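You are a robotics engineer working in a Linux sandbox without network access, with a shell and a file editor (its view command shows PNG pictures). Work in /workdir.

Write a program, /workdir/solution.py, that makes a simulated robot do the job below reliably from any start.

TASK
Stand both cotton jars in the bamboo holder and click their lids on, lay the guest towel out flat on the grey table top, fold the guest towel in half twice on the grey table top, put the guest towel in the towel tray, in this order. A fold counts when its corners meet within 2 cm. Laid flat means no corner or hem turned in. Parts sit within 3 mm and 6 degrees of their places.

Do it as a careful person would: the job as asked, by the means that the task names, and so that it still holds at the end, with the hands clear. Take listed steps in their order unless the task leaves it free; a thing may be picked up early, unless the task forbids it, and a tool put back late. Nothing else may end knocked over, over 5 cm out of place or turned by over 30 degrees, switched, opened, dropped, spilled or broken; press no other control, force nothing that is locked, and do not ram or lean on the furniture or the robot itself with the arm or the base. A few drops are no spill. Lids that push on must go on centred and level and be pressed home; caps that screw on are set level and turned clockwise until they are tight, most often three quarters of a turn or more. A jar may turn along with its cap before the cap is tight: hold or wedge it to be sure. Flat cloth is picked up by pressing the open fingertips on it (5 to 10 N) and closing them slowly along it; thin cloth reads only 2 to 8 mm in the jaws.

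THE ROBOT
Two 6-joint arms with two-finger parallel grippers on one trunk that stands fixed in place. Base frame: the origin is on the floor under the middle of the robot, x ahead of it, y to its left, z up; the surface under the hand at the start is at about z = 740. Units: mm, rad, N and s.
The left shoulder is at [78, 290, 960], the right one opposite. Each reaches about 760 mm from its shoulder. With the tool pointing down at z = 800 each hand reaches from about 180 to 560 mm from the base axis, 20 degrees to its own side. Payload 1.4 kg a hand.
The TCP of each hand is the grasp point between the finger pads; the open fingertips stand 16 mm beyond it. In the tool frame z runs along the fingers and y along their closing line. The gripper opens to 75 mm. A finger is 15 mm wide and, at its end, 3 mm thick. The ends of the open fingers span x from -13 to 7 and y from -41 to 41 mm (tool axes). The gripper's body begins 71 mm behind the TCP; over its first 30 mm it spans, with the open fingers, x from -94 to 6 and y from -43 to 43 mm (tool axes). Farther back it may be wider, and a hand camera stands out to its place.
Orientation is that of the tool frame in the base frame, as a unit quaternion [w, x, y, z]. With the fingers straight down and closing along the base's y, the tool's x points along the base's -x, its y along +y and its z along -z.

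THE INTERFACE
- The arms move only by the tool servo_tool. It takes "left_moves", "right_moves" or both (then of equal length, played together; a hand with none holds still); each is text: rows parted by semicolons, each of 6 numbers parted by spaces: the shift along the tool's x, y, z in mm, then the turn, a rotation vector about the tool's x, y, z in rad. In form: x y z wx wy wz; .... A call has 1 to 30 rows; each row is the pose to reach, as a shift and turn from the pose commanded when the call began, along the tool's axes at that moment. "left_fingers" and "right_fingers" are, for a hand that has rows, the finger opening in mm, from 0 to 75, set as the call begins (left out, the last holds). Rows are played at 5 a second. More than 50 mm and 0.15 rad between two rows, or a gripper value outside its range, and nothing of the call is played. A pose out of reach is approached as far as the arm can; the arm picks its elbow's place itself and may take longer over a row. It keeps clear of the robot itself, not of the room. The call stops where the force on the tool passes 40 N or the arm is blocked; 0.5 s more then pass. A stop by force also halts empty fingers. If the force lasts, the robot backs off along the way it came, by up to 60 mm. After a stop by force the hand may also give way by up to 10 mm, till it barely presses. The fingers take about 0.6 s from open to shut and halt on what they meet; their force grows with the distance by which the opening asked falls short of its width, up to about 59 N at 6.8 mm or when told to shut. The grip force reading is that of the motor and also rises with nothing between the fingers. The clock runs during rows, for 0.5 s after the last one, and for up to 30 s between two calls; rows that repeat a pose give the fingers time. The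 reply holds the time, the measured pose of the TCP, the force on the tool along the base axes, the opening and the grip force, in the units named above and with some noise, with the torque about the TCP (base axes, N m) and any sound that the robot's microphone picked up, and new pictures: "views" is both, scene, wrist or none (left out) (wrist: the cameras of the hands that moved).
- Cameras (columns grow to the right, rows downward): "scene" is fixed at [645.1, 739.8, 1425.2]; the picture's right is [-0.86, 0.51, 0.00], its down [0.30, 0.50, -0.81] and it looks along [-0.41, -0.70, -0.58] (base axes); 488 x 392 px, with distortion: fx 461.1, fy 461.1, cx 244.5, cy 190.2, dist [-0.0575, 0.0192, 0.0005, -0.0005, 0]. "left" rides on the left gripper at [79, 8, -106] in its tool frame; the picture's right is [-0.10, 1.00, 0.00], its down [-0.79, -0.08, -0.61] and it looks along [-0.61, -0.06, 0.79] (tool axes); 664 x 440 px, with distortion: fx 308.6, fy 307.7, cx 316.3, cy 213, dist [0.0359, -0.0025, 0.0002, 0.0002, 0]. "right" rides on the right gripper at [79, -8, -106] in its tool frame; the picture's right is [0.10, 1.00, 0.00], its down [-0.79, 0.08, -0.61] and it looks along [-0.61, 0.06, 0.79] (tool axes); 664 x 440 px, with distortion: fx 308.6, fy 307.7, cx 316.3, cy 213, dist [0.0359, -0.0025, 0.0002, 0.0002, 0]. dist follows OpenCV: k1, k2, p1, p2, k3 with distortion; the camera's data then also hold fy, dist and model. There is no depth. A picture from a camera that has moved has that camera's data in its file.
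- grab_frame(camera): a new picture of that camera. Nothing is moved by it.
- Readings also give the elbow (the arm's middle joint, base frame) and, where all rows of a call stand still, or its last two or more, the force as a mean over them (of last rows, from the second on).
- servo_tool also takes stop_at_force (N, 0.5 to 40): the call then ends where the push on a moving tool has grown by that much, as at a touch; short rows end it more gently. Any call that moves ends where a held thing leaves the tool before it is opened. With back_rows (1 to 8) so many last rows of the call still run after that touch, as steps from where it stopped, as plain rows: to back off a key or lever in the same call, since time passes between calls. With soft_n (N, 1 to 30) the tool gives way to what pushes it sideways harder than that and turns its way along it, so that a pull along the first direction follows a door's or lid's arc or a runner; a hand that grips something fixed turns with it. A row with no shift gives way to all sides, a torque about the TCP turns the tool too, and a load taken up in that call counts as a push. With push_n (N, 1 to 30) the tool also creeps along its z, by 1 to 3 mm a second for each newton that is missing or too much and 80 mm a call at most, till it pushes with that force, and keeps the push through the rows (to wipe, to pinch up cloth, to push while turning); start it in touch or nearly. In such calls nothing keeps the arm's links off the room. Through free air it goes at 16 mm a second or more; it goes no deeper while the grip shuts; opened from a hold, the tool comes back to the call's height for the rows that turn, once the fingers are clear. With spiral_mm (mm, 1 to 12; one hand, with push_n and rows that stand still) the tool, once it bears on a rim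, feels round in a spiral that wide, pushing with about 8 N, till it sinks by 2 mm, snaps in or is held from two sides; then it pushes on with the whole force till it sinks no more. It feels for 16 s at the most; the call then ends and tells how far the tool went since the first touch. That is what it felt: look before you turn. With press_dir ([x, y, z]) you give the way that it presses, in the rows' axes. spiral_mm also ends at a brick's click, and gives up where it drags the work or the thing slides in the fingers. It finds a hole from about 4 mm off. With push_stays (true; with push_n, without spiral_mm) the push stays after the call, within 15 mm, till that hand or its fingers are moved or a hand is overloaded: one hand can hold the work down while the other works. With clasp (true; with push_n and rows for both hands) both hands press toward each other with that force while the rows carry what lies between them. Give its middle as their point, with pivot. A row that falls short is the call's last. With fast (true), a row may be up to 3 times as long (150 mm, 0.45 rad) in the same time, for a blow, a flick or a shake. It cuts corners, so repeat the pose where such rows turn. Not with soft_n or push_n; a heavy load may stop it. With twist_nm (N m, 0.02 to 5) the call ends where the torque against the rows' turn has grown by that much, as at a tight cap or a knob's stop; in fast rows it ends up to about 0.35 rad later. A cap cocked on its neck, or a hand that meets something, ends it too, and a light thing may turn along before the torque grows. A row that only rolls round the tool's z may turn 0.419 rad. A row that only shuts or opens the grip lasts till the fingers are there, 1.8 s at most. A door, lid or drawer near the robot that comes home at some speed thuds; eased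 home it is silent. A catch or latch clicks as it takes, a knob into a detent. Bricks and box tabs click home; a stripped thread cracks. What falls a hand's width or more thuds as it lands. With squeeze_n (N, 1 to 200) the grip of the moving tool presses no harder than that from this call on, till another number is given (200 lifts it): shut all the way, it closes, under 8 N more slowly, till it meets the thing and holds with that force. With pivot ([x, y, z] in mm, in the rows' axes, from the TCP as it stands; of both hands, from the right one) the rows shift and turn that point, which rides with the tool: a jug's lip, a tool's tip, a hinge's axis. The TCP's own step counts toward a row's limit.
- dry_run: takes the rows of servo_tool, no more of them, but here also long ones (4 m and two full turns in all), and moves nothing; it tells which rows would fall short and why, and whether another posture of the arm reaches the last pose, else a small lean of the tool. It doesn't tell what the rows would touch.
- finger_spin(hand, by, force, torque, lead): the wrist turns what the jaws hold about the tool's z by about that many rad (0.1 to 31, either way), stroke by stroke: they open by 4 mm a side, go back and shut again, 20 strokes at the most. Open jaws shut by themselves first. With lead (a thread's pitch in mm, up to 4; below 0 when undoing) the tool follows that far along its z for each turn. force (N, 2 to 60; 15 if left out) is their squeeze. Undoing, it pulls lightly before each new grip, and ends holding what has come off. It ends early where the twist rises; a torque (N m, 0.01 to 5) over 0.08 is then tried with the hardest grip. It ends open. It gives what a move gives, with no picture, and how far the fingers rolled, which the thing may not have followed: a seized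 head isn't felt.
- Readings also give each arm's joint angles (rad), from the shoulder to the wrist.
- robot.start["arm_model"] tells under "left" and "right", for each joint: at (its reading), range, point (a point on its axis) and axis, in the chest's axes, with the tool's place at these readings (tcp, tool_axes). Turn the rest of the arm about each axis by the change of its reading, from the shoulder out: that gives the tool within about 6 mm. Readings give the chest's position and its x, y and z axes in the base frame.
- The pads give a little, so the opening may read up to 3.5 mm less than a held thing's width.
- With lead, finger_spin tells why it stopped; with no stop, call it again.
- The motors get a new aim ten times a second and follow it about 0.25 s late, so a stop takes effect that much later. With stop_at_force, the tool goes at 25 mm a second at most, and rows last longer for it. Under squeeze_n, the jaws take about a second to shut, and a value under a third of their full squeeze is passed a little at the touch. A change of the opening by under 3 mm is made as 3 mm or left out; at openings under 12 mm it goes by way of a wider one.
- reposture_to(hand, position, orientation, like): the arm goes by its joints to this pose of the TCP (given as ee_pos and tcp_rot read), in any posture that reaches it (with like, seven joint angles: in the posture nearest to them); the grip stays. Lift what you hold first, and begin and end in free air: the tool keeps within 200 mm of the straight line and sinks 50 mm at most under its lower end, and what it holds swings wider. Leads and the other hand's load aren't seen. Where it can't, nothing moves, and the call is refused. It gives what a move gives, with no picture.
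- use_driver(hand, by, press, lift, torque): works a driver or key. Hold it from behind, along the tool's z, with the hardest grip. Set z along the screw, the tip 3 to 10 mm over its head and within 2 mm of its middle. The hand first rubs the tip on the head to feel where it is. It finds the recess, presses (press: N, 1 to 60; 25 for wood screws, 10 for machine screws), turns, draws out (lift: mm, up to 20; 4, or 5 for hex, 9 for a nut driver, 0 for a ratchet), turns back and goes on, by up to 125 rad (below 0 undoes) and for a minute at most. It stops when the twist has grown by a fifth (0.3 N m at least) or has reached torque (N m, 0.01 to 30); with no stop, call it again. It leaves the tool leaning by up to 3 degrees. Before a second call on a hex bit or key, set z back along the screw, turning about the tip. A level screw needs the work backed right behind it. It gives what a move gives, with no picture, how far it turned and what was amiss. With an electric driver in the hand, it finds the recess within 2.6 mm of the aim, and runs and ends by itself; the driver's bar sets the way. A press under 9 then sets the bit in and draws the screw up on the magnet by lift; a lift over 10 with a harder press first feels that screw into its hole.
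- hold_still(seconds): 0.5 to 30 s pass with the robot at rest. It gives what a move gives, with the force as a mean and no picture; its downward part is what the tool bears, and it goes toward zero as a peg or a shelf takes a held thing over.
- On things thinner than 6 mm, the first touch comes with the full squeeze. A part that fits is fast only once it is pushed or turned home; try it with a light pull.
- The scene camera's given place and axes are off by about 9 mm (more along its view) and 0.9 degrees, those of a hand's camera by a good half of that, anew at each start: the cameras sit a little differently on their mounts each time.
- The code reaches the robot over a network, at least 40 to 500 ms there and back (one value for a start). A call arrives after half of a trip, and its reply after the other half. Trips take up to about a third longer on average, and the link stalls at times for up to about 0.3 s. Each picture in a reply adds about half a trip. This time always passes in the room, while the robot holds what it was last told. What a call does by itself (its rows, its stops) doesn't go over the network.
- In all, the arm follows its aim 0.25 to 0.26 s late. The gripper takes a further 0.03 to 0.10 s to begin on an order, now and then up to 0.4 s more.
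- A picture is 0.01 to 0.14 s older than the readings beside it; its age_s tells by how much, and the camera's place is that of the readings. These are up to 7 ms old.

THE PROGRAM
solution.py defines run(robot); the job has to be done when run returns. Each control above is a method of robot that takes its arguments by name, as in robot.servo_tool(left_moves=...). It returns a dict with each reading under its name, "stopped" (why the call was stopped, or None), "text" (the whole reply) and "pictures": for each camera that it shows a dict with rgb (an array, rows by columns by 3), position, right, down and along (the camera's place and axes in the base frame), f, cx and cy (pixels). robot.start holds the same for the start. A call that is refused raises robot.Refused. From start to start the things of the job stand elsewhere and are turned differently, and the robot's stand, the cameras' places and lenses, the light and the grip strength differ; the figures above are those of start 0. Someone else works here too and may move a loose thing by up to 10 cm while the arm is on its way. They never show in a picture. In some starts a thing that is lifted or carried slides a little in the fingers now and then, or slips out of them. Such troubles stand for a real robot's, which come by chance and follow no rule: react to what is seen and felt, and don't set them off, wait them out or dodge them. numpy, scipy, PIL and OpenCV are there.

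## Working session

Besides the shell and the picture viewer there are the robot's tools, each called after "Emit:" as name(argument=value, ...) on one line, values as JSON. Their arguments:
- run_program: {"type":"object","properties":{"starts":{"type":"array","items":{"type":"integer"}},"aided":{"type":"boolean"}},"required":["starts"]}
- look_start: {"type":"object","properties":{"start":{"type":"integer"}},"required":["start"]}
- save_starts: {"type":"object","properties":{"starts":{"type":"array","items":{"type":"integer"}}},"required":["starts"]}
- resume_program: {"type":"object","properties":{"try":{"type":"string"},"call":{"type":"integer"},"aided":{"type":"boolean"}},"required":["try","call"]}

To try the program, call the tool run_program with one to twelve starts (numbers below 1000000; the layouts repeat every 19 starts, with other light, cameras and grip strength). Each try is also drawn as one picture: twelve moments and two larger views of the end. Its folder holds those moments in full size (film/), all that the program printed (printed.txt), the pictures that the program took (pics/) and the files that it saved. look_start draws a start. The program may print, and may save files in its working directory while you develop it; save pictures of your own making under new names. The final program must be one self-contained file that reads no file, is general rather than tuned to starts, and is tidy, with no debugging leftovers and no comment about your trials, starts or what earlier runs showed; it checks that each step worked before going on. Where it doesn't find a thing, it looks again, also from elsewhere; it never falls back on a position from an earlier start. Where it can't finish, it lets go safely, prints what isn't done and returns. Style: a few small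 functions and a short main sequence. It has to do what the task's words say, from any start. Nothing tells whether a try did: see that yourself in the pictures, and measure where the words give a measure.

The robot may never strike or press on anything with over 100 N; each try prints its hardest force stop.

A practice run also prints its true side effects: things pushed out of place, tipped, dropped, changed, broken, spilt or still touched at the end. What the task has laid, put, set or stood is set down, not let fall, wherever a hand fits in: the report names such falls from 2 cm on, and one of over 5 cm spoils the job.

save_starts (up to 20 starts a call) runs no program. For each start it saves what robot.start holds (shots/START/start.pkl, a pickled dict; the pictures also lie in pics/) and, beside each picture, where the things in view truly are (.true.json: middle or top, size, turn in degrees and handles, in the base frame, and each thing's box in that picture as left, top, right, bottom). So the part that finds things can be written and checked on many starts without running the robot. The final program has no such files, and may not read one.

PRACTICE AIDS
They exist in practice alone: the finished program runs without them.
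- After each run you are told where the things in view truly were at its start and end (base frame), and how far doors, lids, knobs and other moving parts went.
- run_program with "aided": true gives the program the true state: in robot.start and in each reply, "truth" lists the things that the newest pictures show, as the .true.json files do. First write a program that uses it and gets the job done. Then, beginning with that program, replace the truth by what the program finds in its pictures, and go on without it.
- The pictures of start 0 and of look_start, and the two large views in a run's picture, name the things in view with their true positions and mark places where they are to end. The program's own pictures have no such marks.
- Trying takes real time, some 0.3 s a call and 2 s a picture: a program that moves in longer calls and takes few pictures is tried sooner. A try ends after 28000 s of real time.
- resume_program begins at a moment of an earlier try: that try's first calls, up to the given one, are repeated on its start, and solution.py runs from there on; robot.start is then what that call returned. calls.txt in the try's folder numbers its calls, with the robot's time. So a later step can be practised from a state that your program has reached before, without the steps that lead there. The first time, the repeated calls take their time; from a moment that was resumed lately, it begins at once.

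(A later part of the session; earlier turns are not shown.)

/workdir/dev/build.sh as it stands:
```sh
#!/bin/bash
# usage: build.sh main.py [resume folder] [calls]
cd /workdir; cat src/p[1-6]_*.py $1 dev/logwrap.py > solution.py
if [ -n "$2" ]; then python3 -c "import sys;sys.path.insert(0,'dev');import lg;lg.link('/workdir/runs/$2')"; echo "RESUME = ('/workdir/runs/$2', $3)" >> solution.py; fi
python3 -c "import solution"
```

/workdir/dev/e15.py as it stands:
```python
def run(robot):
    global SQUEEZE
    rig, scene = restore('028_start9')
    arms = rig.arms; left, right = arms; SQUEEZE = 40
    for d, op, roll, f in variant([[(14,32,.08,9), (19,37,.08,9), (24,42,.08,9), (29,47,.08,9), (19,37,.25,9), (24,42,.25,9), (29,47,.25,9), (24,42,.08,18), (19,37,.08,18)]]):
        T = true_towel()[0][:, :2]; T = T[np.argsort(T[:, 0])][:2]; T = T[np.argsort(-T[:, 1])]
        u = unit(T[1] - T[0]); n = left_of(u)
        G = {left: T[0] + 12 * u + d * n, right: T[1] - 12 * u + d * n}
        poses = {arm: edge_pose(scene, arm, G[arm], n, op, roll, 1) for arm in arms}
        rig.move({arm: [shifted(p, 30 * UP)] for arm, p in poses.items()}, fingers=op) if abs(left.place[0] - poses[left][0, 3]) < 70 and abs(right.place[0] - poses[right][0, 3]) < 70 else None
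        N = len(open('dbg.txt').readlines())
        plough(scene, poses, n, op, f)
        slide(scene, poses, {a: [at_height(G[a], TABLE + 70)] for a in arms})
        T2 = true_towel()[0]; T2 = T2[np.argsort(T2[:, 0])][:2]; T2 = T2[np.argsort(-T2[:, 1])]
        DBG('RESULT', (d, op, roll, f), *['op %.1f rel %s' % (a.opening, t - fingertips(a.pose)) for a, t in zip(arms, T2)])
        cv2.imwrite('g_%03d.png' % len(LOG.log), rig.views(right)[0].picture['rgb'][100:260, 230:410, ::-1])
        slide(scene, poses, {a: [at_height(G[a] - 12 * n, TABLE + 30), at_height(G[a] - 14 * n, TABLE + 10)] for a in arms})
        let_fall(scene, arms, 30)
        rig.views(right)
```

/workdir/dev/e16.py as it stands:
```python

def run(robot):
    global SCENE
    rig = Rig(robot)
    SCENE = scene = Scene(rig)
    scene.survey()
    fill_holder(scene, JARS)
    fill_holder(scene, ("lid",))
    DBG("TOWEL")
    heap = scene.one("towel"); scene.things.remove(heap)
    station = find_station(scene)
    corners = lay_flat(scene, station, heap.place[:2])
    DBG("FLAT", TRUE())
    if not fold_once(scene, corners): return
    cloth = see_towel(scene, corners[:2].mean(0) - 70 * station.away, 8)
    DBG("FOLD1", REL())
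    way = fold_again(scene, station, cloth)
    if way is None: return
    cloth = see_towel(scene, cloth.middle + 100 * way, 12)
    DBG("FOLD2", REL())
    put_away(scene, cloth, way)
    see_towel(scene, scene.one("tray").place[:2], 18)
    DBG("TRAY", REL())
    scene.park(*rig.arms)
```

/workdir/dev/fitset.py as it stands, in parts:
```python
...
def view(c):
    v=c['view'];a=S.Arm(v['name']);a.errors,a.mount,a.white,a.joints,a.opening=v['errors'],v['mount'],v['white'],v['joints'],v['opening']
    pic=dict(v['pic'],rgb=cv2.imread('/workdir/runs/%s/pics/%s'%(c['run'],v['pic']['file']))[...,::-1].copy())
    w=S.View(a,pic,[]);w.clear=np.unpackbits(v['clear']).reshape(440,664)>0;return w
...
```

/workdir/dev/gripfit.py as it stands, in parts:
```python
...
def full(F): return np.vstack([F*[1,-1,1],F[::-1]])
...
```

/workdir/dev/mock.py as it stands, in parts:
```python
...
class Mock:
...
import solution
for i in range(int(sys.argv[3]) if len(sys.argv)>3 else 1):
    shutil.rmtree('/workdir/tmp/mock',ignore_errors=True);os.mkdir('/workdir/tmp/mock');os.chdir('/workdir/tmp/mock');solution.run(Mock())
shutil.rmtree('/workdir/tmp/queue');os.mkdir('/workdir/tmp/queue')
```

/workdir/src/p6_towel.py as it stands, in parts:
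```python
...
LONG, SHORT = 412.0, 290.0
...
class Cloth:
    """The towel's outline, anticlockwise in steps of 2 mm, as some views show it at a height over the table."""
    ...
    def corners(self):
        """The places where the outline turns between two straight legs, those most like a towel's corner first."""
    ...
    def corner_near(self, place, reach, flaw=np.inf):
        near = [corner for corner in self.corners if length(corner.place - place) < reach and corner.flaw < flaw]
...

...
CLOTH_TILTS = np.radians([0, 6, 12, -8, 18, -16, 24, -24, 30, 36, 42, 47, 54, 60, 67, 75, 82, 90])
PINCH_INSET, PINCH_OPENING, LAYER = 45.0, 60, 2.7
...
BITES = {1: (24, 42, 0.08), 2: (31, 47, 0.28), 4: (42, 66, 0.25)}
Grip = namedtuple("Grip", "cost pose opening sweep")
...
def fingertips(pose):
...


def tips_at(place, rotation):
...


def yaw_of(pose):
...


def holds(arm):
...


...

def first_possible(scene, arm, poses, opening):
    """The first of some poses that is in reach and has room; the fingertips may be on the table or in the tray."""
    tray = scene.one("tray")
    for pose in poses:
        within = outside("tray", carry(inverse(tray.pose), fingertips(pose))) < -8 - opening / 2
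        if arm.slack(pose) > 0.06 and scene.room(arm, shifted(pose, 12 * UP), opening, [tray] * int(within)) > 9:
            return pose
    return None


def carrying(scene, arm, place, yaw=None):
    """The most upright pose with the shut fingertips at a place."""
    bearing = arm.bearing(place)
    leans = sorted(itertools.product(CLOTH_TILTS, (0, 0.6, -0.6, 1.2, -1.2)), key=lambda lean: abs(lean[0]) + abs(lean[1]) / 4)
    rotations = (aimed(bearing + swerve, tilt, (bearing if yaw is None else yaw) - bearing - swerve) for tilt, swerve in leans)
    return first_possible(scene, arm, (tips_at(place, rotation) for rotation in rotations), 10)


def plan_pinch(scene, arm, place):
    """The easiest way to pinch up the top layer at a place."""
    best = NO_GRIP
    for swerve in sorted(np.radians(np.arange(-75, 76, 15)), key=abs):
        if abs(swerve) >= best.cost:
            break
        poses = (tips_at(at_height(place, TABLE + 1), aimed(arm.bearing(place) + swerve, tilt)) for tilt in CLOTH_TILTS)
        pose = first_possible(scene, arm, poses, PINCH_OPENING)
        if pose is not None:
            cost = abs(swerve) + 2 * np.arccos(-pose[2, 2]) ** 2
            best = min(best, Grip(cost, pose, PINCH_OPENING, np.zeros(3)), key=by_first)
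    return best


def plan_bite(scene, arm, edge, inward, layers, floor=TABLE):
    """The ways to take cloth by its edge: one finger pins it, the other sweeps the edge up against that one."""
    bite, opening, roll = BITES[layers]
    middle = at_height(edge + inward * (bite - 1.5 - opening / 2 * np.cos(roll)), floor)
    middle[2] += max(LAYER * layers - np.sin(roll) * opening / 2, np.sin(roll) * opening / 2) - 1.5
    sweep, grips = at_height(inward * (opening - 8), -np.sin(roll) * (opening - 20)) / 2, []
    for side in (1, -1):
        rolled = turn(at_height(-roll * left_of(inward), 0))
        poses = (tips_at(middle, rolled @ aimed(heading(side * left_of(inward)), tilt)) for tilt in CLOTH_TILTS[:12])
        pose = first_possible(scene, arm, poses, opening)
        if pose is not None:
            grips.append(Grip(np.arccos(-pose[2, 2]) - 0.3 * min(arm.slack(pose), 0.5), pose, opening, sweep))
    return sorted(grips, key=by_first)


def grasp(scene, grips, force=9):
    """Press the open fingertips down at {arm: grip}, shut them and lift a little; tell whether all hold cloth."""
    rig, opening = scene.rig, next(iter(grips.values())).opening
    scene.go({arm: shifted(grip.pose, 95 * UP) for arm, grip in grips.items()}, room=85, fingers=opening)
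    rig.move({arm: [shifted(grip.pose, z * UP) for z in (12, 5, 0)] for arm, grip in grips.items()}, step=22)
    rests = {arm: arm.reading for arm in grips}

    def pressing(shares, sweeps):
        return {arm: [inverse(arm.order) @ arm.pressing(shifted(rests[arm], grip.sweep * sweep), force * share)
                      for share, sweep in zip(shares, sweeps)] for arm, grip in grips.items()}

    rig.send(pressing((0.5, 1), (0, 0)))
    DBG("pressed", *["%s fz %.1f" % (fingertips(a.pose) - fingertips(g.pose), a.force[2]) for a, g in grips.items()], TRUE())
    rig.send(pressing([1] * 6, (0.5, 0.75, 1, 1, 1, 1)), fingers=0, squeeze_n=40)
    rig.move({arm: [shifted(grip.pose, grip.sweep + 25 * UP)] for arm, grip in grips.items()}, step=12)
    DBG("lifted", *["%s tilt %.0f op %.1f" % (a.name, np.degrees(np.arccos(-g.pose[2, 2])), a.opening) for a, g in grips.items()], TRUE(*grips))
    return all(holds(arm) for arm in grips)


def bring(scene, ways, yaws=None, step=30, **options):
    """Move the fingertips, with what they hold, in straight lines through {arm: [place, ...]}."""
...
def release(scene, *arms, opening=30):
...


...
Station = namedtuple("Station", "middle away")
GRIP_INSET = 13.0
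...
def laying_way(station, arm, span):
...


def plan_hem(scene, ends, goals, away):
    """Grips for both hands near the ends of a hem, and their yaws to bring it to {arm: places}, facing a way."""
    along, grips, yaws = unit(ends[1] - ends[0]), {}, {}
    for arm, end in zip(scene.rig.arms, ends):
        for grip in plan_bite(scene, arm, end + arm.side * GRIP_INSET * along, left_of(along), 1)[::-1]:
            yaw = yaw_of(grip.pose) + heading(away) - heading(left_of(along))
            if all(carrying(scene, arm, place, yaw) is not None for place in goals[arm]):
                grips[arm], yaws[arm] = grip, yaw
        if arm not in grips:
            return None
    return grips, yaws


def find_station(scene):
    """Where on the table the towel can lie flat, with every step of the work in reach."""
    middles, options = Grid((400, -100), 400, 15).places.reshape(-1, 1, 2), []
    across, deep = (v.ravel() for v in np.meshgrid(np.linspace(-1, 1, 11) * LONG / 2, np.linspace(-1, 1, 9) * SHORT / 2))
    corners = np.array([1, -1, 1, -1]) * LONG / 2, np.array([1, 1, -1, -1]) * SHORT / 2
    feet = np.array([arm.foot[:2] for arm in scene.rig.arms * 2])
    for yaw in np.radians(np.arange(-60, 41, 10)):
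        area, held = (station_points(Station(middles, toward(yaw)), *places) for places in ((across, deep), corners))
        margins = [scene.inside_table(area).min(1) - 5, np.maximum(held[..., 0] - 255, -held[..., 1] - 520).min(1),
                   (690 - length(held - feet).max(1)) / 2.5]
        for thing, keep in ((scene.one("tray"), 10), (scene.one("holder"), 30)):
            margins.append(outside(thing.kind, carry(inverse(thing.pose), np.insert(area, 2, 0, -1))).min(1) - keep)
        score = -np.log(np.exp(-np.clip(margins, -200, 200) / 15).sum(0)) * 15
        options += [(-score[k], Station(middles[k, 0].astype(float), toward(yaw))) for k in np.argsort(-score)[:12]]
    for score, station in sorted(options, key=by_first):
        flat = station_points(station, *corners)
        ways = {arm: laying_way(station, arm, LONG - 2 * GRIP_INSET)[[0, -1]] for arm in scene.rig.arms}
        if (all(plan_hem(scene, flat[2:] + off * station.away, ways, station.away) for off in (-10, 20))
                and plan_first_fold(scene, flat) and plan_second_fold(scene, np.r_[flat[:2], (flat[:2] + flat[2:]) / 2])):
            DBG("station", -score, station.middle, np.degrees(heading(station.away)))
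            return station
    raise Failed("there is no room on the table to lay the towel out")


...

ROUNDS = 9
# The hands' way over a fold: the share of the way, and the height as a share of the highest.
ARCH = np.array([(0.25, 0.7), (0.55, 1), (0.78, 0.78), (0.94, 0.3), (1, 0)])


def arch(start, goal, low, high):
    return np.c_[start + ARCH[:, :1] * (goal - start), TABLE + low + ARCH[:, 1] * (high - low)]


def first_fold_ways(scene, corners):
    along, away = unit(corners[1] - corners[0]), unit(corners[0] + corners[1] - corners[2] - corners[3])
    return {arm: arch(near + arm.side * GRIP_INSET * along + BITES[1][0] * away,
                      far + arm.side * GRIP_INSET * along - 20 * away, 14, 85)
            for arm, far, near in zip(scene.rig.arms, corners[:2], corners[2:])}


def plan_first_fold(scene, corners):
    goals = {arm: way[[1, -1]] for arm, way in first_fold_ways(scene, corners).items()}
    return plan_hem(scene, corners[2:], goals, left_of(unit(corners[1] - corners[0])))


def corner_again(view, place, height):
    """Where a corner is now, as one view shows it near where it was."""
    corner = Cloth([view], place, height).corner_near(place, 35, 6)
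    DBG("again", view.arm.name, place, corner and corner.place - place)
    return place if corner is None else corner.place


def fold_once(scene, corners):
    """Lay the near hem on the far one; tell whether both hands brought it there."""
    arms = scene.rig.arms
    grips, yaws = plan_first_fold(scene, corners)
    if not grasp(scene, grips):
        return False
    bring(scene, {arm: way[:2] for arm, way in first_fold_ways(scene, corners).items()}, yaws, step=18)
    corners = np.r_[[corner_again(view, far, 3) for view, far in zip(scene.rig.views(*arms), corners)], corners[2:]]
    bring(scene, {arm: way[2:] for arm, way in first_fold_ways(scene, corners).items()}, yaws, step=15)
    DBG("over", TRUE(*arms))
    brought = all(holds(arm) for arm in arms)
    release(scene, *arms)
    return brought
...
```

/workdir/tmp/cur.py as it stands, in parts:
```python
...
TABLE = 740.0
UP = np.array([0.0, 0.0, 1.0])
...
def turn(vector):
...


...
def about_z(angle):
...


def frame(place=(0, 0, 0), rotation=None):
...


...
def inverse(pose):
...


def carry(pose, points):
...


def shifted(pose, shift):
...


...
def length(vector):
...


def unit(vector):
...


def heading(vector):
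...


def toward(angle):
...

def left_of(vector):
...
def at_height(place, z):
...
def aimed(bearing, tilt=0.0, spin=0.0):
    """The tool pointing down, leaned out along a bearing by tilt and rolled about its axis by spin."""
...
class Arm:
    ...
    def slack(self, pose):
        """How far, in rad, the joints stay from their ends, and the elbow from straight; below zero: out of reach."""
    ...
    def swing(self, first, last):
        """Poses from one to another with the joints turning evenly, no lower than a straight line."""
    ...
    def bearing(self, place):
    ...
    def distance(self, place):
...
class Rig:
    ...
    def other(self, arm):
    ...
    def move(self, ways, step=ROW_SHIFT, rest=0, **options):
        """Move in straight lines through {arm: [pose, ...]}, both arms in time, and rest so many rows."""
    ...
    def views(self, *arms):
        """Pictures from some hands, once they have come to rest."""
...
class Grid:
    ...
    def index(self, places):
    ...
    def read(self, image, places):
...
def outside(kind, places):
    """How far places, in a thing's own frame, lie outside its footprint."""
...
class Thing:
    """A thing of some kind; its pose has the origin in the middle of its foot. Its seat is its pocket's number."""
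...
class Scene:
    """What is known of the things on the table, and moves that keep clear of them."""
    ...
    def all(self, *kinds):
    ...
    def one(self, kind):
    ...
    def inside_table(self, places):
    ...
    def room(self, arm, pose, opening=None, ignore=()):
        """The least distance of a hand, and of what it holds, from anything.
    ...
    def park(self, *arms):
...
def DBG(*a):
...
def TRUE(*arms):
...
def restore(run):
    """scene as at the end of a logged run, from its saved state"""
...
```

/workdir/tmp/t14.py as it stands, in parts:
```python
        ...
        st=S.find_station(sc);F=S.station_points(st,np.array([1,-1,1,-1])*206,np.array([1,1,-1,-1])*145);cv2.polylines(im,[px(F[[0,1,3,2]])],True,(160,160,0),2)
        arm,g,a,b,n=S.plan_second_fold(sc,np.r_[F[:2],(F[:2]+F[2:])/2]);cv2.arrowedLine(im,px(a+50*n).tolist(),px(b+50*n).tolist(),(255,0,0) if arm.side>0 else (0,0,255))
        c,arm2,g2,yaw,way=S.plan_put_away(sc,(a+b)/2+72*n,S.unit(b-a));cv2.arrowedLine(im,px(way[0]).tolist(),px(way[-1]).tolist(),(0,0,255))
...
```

View /workdir/tmp/v.png

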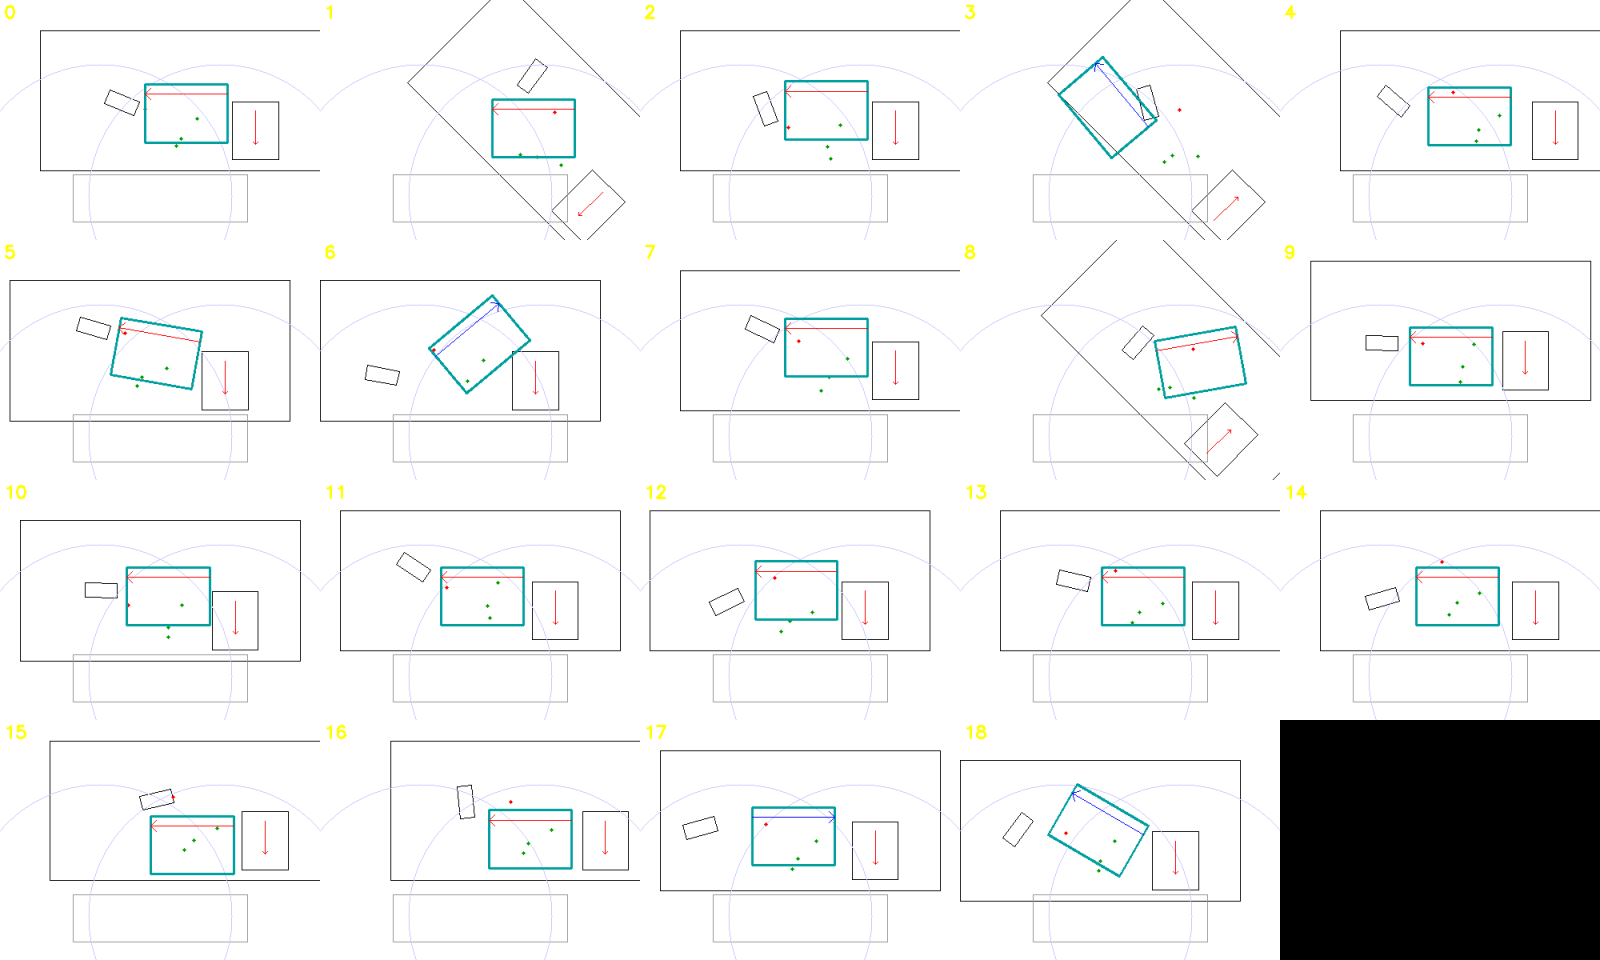

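```bash
cd /workdir; python3 - <<'E'
p='src/p6_towel.py';s=open(p).read()
def sub(a,b,new):
    global s
    s=s[:s.index(a)]+new+(s[s.index(b):] if b else '')
sub('def plan_bite(','def grasp(','''def plan_bite(scene, arm, edge, inward, layers):
    """The ways to take cloth by its edge, most upright first: one finger pins it, the other sweeps the edge up."""
    bite, opening, roll = BITES[layers]
    middle = at_height(edge + inward * (bite - 1.5 - opening / 2 * np.cos(roll)), TABLE - 1.5)
    middle[2] += max(LAYER * layers - np.sin(roll) * opening / 2, np.sin(roll) * opening / 2)
    sweep = at_height(inward * (opening - 8), -np.sin(roll) * (opening - 20)) / 2
    sides = sorted((left_of(inward), -left_of(inward)), key=lambda side: -side @ toward(arm.bearing(edge)))
    for tilt, side in itertools.product(CLOTH_TILTS[:12], sides):
        level = aimed(heading(side), tilt)
        pose = tips_at(middle, turn(at_height(-roll * left_of(inward), 0)) @ level)
        if possible(scene, arm, pose, opening):
            yield Grip(abs(tilt), pose, opening, sweep), level


''')
sub('def first_possible(','def carrying(','''def possible(scene, arm, pose, opening=10):
    """Whether a pose is in reach and has room; the fingertips may be on the table or in the tray."""
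    tray = scene.one("tray")
    within = outside("tray", carry(inverse(tray.pose), fingertips(pose))) < -8 - opening / 2
    return arm.slack(pose) > 0.06 and scene.room(arm, shifted(pose, 12 * UP), opening, [tray] * int(within)) > 9


''')
s=s.replace('''    rotations = (aimed(bearing + swerve, tilt, (bearing if yaw is None else yaw) - bearing - swerve) for tilt, swerve in leans)
    return first_possible(scene, arm, (tips_at(place, rotation) for rotation in rotations), 10)
''','''    spin = 0 if yaw is None else yaw - bearing
    poses = (tips_at(place, aimed(bearing + swerve, tilt, spin - swerve)) for tilt, swerve in leans)
    return next((pose for pose in poses if possible(scene, arm, pose)), None)
''')
s=s.replace('''pose = first_possible(scene, arm, poses, PINCH_OPENING)''','''pose = next((pose for pose in poses if possible(scene, arm, pose, PINCH_OPENING)), None)''')
sub('def plan_hem(','def find_station(','''def plan_hem(scene, ends, goals, away):
    """Grips for both hands near the ends of a hem, and their yaws to bring it to {arm: places}, facing a way."""
    along, grips, yaws = unit(ends[1] - ends[0]), {}, {}
    for arm, end in zip(scene.rig.arms, ends):
        for grip, level in itertools.islice(plan_bite(scene, arm, end + arm.side * GRIP_INSET * along, left_of(along), 1), 4):
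            grips[arm], yaws[arm] = grip, yaw_of(level) + heading(away) - heading(left_of(along))
            if all(carrying(scene, arm, place, yaws[arm]) is not None for place in goals[arm]):
                break
        else:
            return None
    return grips, yaws


''')
s=s.replace('''plan_second_fold(scene, np.r_[flat[:2], (flat[:2] + flat[2:]) / 2])''','''plan_second_fold(scene, np.r_[flat[2:] + 155 * station.away, flat[2:]])''')
s=s.replace('(690 - length(held - feet).max(1)) / 2.5','(640 - length(held - feet).max(1)) / 4').replace('held[..., 0] - 255','held[..., 0] - 245')
sub('ROUNDS = 9',None,'''ROUNDS = 9
# The hands' way down from the top of a fold: the share of the way, and of the height.
DESCENT = np.array([(0.4, 0.85), (0.75, 0.5), (0.95, 0.16), (1, 0)])


def descent(top, goal, height):
    """Places on an arch from where the fingertips are to a goal at some height over the table."""
    low = TABLE + height
    return np.c_[top[:2] + DESCENT[:, :1] * (goal - top[:2]), low + DESCENT[:, 1] * (top[2] - low)]


def corner_again(view, place, height):
    """Where a corner is now, as one view shows it near where it should be; None if it isn't there."""
    corner = Cloth([view], place, height).corner_near(place, 60, 6)
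    DBG("again", view.arm.name, place, corner and (corner.place - place, round(corner.flaw, 1)))
    return corner and corner.place


def plan_first_fold(scene, corners):
    along = unit(corners[3] - corners[2])
    goals = {arm: [at_height(end + arm.side * GRIP_INSET * along + deep * left_of(along), TABLE + height)
                   for deep, height in ((0, 130), (140, 14))] for arm, end in zip(scene.rig.arms, corners[2:])}
    plan = plan_hem(scene, corners[2:], goals, left_of(along))
    return plan and (*plan, {arm: places[0] for arm, places in goals.items()})


def fold_once(scene, corners):
    """Lift the near hem, which draws the far one nearer, and lay it on that; tell whether both hands got there."""
    arms = scene.rig.arms
    grips, yaws, tops = plan_first_fold(scene, corners)
    if not grasp(scene, grips):
        return False
    bring(scene, {arm: [top] for arm, top in tops.items()}, yaws, step=18)
    DBG("top", TRUE(*arms))
    far = [corner_again(view, place, 3) for view, place in zip(scene.rig.views(*arms), 0.54 * corners[:2] + 0.46 * corners[2:])]
    if any(place is None for place in far):
        return False
    along = unit(far[1] - far[0])
    bring(scene, {arm: descent(tops[arm], end + arm.side * GRIP_INSET * along - 20 * left_of(along), 14)
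                  for arm, end in zip(arms, far)}, yaws, step=15)
    DBG("over", TRUE(*arms))
    brought = all(holds(arm) for arm in arms)
    release(scene, *arms)
    return brought


Fold = namedtuple("Fold", "cost arm grip level top goal reach")


def plan_second_fold(scene, strip):
    """The easiest way to lay one end of a strip, given by its corners with the hems' first, on the other."""
    plans = []
    for start, goal in (strip[:2], strip[1::-1]):
        along = unit(goal - start)
        inward = left_of(along) * np.sign(left_of(along) @ (strip[2] - strip[0]))
        lift = plan_put_away(scene, (start + goal) / 2 + inward * SHORT / 4, along)
        top, reach = at_height(0.7 * goal + 0.3 * start + 50 * inward, TABLE + 110), 50 * inward - 24 * along
        for arm in scene.rig.arms if lift else ():
            for grip, level in plan_bite(scene, arm, start + 50 * inward, along, 2):
                if all(possible(scene, arm, tips_at(place, level)) for place in (top, at_height(goal + reach, TABLE + 26))):
                    plans.append(Fold(grip.cost + lift.cost, arm, grip, level, top, goal, reach))
                    break
    return min(plans, key=by_first, default=None)


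def fold_again(scene, station, cloth):
    """Lay one end of the folded towel on the other; tell which way it went, or None if it didn't get there."""
    strip = cloth.box(station.away)
    DBG("strip", strip.round().tolist(), "share %.2f" % cloth.share)
    plan = plan_second_fold(scene, strip)
    if plan is None:
        return None
    rig, arm = scene.rig, plan.arm
    scene.park(rig.other(arm))
    if not grasp(scene, {arm: plan.grip}):
        return None
    start = fingertips(arm.aim)
    way = [at_height(start + share * (plan.top - start), TABLE + z) for share, z in ((0.3, 85), (0.65, 120), (1, 110))]
    rig.move({arm: [tips_at(place, plan.level) for place in way]}, step=18)
    DBG("top", TRUE(arm))
    goal = corner_again(rig.views(arm)[0], plan.goal, 6)
    goal = plan.goal if goal is None else goal
    rig.move({arm: [tips_at(place, plan.level) for place in descent(plan.top, goal + plan.reach, 26)]}, step=15)
    DBG("over", arm.opening, TRUE(arm))
    brought = holds(arm)
    release(scene, arm, opening=34)
    return unit(plan.top - start)[:2] if brought else None


# The hand's way when it lifts the folded towel by its spine: how far toward the open end, and how high.
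LIFT = np.array([(0, 0, 1), (8, 35, 1), (45, 100, 1), (110, 175, 0), (160, 225, 0), (165, 270, 0)])
Lift = namedtuple("Lift", "cost arm grip up down")


def lifting_way(scene, arm, pose, inward):
    """The poses by which a hand lifts the folded towel from a pose, or None if some are out of reach."""
    places = fingertips(pose) + np.c_[LIFT[:, :1] * inward, LIFT[:, 1]]
    way = [tips_at(place, pose[:3, :3]) if low else carrying(scene, arm, place, yaw_of(pose))
           for place, low in zip(places, LIFT[:, 2])]
    return way if all(one is not None and possible(scene, arm, one) for one in way) else None


def plan_put_away(scene, spine, inward):
    """The easiest way to take the folded towel by its spine, and to lay it in the tray just as it was lifted."""
    tray = scene.one("tray")
    arm = min(scene.rig.arms, key=lambda arm: arm.distance(tray.place))
    lie = tray.pose[:2, 1] * np.sign(tray.pose[:2, 1] @ toward(arm.bearing(tray.place)))
    for grip, _ in plan_bite(scene, arm, spine, inward, 4):
        held = shifted(grip.pose, grip.sweep + 6 * UP)
        for lie in (lie, -lie):
            change = frame(tray.place + 6 * UP, about_z(heading(lie) - heading(inward))) @ frame(-at_height(spine + 108 * inward, TABLE))
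            down = lifting_way(scene, arm, change @ held, lie)
            up = down and lifting_way(scene, arm, held, inward)
            if up:
                return Lift(grip.cost, arm, grip, up[1:], down[::-1])
    return None


def put_away(scene, cloth, inward):
    """Carry the folded towel into the tray; tell whether it got there."""
    box = cloth.box(inward)
    DBG("packet", box.round().tolist(), "share %.2f" % cloth.share)
    plan = plan_put_away(scene, box[2:].mean(0), unit(box[0] - box[2]))
    if plan is None:
        return False
    rig, arm = scene.rig, plan.arm
    scene.park(rig.other(arm))
    if not grasp(scene, {arm: plan.grip}, 12):
        return False
    rig.move({arm: plan.up}, step=20)
    DBG("hanging", arm.opening, TRUE(arm))
    rig.move({arm: arm.swing(plan.up[-1], plan.down[0])}, step=22, rest=4)
    rig.move({arm: plan.down}, step=15)
    DBG("down", arm.opening, TRUE(arm))
    brought = holds(arm)
    release(scene, arm, opening=45)
    return brought
''')
open(p,'w').write(s)
p='tmp/t14.py';s=open(p).read()
sub("        arm,g,a,b,n=","    except",'''        P=S.plan_second_fold(sc,np.r_[F[2:]+155*st.away,F[2:]]);a=P.grip.pose[:2,3];b=P.goal+P.reach;cv2.arrowedLine(im,px(a).tolist(),px(b).tolist(),(255,0,0) if P.arm.side>0 else (0,0,255))
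        Q=S.plan_put_away(sc,(F[2]+F[3])/2+80*st.away,S.unit(b-a));cv2.arrowedLine(im,px(Q.down[0][:2,3]).tolist(),px(Q.down[-1][:2,3]).tolist(),(0,0,255))
        tl=lambda p:round(np.degrees(np.arccos(-p[2,2])))
        G,Y,_=S.plan_first_fold(sc,F)
        print('hem',[(tl(G[k].pose),round(np.degrees(Y[k])),tl(S.carrying(sc,k,S.laying_way(st,k,386)[-1],Y[k]))) for k in G],'f2',P.arm.name,tl(P.level),'tray',round(np.degrees(Q.cost)),end=' ')
''')
open(p,'w').write(s)
E
dev/build.sh dev/e16.py; python3 tmp/t14.py
```

```text
0 station -7.860511581998495 [ 445. -130.] 0.0 hem [(5, -90, 18), (5, -90, 0)] f2 right 24 tray 0 1.3s
1 station -9.834845415766967 [ 400. -265.] 0.0 hem [(5, -90, 24), (5, -90, 0)] f2 right 0 tray 0 2.4s
2 station -4.0892821199932445 [ 415. -130.] 0.0 hem [(5, -90, 12), (5, -90, 0)] f2 right 18 tray 0 1.5s
3 station -57.61656830549167 [ 475. -100.] -40.0 hem [(5, 50, 54), (9, 50, 0)] f2 left 30 tray 6 18.1s
4 station 14.044766646480962 [ 430. -145.] 0.0 hem [(5, -90, 12), (5, -90, 0)] f2 right 0 tray 0 1.7s
5 station -5.708842863759072 [460.  20.] -10.0 hem [(5, -100, 12), (5, 80, 0)] f2 left 24 tray 12 1.3s
6 station 15.601485834893072 [430. 110.] 0.0 hem [(5, 90, 0), (5, 90, 12)] f2 left 6 tray 24 2.2s
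7 station -4.717367646906367 [ 415. -130.] 0.0 hem [(5, -90, 12), (5, -90, 0)] f2 right 18 tray 0 1.2s
8 station -21.67886409908278 [ 430. -400.] 10.0 hem [(24, -80, 67), (5, -80, 24)] f2 right 0 tray 0 3.8s
9 station 11.05719147507941 [445. -55.] 0.0 hem [(5, -90, 6), (5, 90, 0)] f2 right 24 tray 0 1.0s
10 station -10.449243027720756 [445. -25.] -10.0 hem [(5, -100, 12), (5, 80, 0)] f2 left 36 tray 0 2.8s
11 station 10.12985741277994 [430. -10.] 0.0 hem [(5, -90, 0), (5, 90, 0)] f2 right 36 tray 0 1.4s
12 station 3.2937473404757225 [445.  20.] 0.0 hem [(5, -90, 6), (5, 90, 6)] f2 left 36 tray 0 1.3s
13 station 7.708333526492138 [ 430. -115.] 0.0 hem [(5, -90, 12), (5, -90, 0)] f2 right 6 tray 0 1.1s
14 station 16.82810501130561 [430. -85.] 0.0 hem [(5, -90, 6), (5, 90, 0)] f2 right 12 tray 0 1.4s
15 station -2.810189073420546 [415.  65.] 0.0 hem [(5, -90, 0), (5, 90, 6)] f2 left 12 tray 36 2.1s
16 station 1.0776462542699263 [ 430. -235.] 0.0 hem [(5, -90, 24), (5, -90, 0)] f2 right 0 tray 0 2.3s
17 station 21.653126611129444 [445.  20.] 0.0 hem [(5, -90, 6), (5, 90, 6)] f2 left 36 tray 0 1.2s
18 station 16.27938957013947 [430. 110.] 0.0 hem [(5, 90, 0), (5, 90, 12)] f2 left 6 tray 24 2.9s
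```

View /workdir/tmp/v.png

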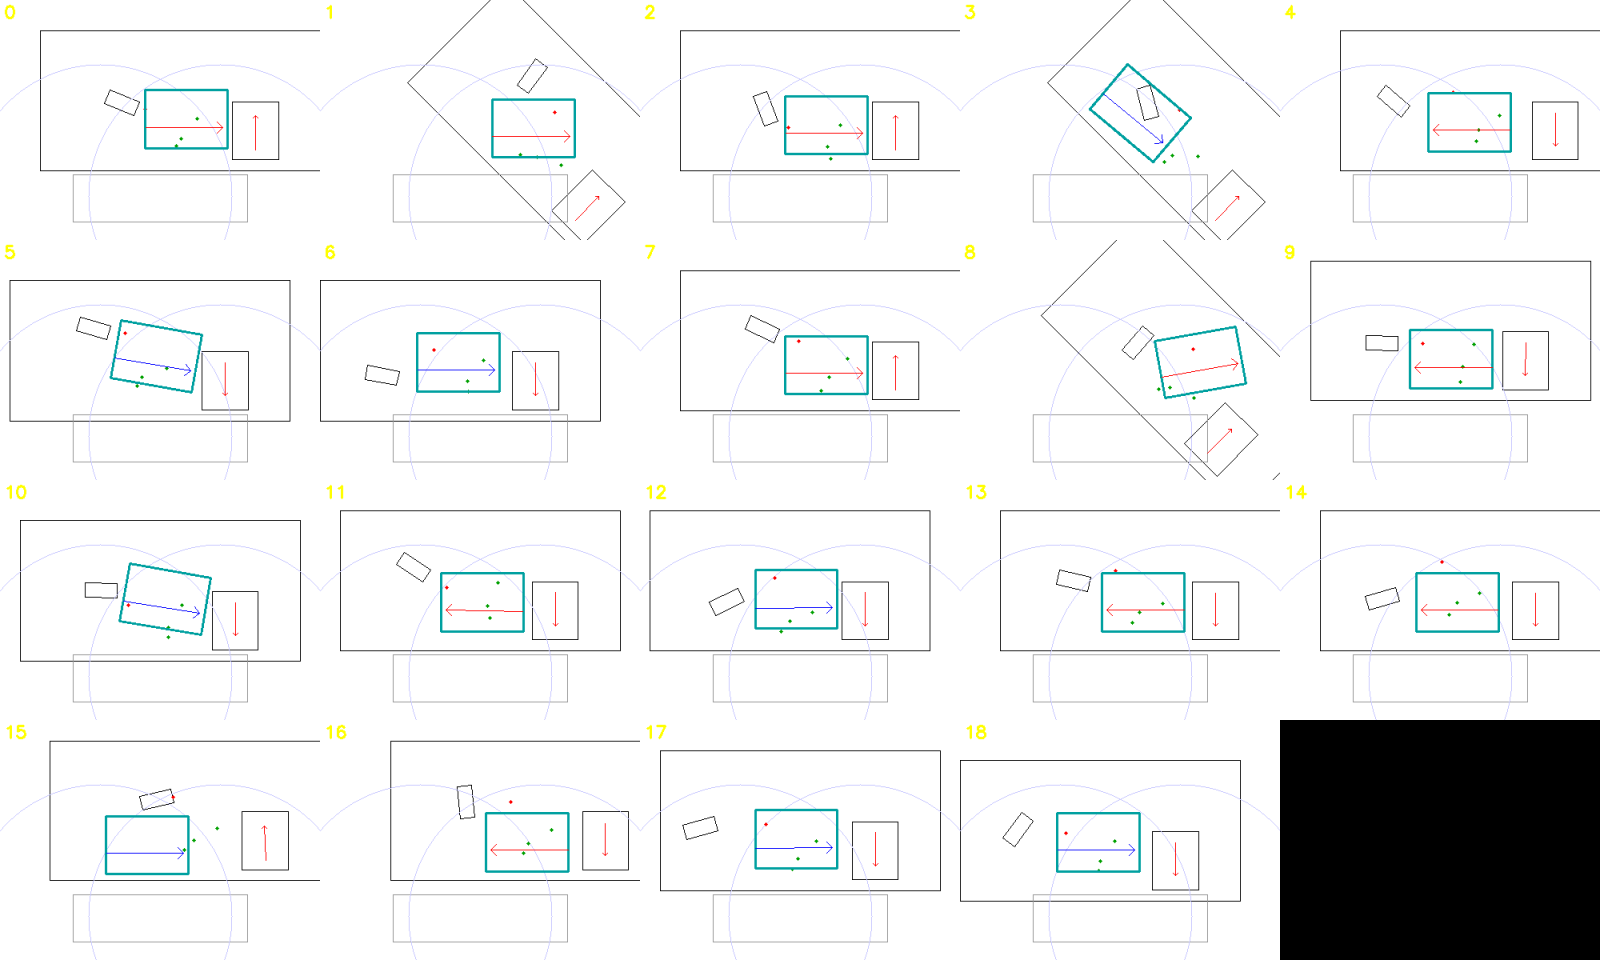

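```bash
cd /workdir; python3 - <<'E'
p='src/p6_towel.py';s=open(p).read()
a=s.index("        margins = [scene.inside_table(area)");b=s.index("    for score, station in sorted(options")
s=s[:a]+'''        free = [scene.inside_table(area).min(1) - 5]
        for thing, keep in ((scene.one("tray"), 10), (scene.one("holder"), 25)):
            free.append(outside(thing.kind, carry(inverse(thing.pose), np.insert(area, 2, 0, -1))).min(1) - keep)
        near = [np.maximum(held[..., 0] - 245, -held[..., 1] - 520).min(1), (640 - length(held - feet).max(1)) / 4]
        cost = np.log(np.exp(-np.clip(free + near, -200, 200) / 15).sum(0))
        options += [(cost[k], Station(middles[k, 0].astype(float), toward(yaw)))
                    for k in np.argsort(cost + 99 * (np.min(free, 0) < -6))[:12] if np.min(free, 0)[k] >= -6]
'''+s[b:]
s=s.replace('for score, station in sorted(options','for cost, station in sorted(options').replace('DBG("station", -score,','DBG("station", -15 * cost,')
open(p,'w').write(s)
E
dev/build.sh dev/e16.py
cat > dev/mock2.py <<'E'
"""python3 dev/mock2.py: the towel stage on an ideal robot, with made-up outlines"""
import sys;sys.argv=['x','028_start9','17','0']
exec(open('/workdir/dev/mock.py').read().split('for i in range(int')[0])
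import cv2;S=solution
shutil.rmtree('/workdir/tmp/mock',ignore_errors=True);os.mkdir('/workdir/tmp/mock');os.chdir('/workdir/tmp/mock')
R=lambda x0,x1,y0,y1:[(x0,y0),(x1,y0),(x1,y1),(x0,y1)]
states=[[(540,90),(520,-170),(400,-170),(340,-100),(370,0)],[(400,150),(480,-200),(400,-260),(320,-220)],[(570,160),(570,-270),(330,-140),(400,-60),(330,30)],R(320,560,-250,150),R(300,590,-261,151),R(300,455,-261,151),R(300,455,-60,151),R(330,545,-500,-350)]
cur=[None]
see=S.see_towel
def see2(*a,**k):
    cur[0]=states.pop(0) if len(states)>1 else states[0];return see(*a,**k)
S.see_towel=see2
def ev(views,colour,grid,z):
    im=np.full(grid.places.shape[:2],-1,np.float32);P=np.array(cur[0],float)
    if len(views)==1 and P[:,0].max()==590:P[:,0]=np.minimum(P[:,0],455)
    cv2.fillPoly(im,[grid.index(P).round().astype(np.int32)],1);return im
S.evidence=ev
S.Scene.survey=lambda self:(lambda r:(setattr(self,'things',r[1].things+[S.Thing('towel',S.frame([450,-70,740]))]),[setattr(a,'white',np.ones(3)*150) for a in self.rig.arms],setattr(S,'SCENE',self)))(S.restore('028_start9'))
S.fill_holder=lambda *a:None
S.run(Mock());print(open('dbg.txt').read()[:int(os.environ.get('N',0))]);os.system('cat err.txt 2>/dev/null; cut -c1-70 dbg.txt | grep "ROUND\|FOLD\|TRAY\|no pose\|again\|peak"')
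E
python3 dev/mock2.py
```

```text
[2] ROUND 0 share 0.30 hem False
[22] no pose right [ 569.  -308.6  750. ]
[27] ROUND 1 share 0.55 hem False
[27] peak [329.1  28.9] 1.5 shows 0.010
[27] peak [ 328.9 -138.8] 1.7 shows 0.010
[39] no pose right [ 569.  -303.1  750. ]
[44] ROUND 2 share 0.80 hem [[321.0, 149.0], [321.0, -251.0]]
[55] ROUND 3 share 0.99 hem [[301.0, 151.0], [301.0, -261.0]]
[62] again left [456.5 151. ] (array([-2.,  0.]), np.float64(0.4))
[62] again right [ 456.5 -261. ] (array([-2.,  0.]), np.float64(0.5))
[67] FOLD1 REL [[0,0,3],[-288,16,3],[-294,428,3],[1,417,5]] short pair
[75] again right [455. 151.] (array([-0., -0.]), np.float64(0.4))
[80] FOLD2 REL [[0,0,3],[-288,16,3],[-294,428,3],[1,417,5]] short pair
[94] TRAY REL [[0,0,3],[-288,16,3],[-294,428,3],[1,417,5]] short pairs
calls 96 clock 475.1 real 5
/workdir/dev/mock2.py:20: SyntaxWarning: invalid escape sequence '\|'
  S.run(Mock());print(open('dbg.txt').read()[:int(os.environ.get('N',0))]);os.system('cat err.txt 2>/dev/null; cut -c1-70 dbg.txt | grep "ROUND\|FOLD\|TRAY\|no pose\|again\|peak"')
```

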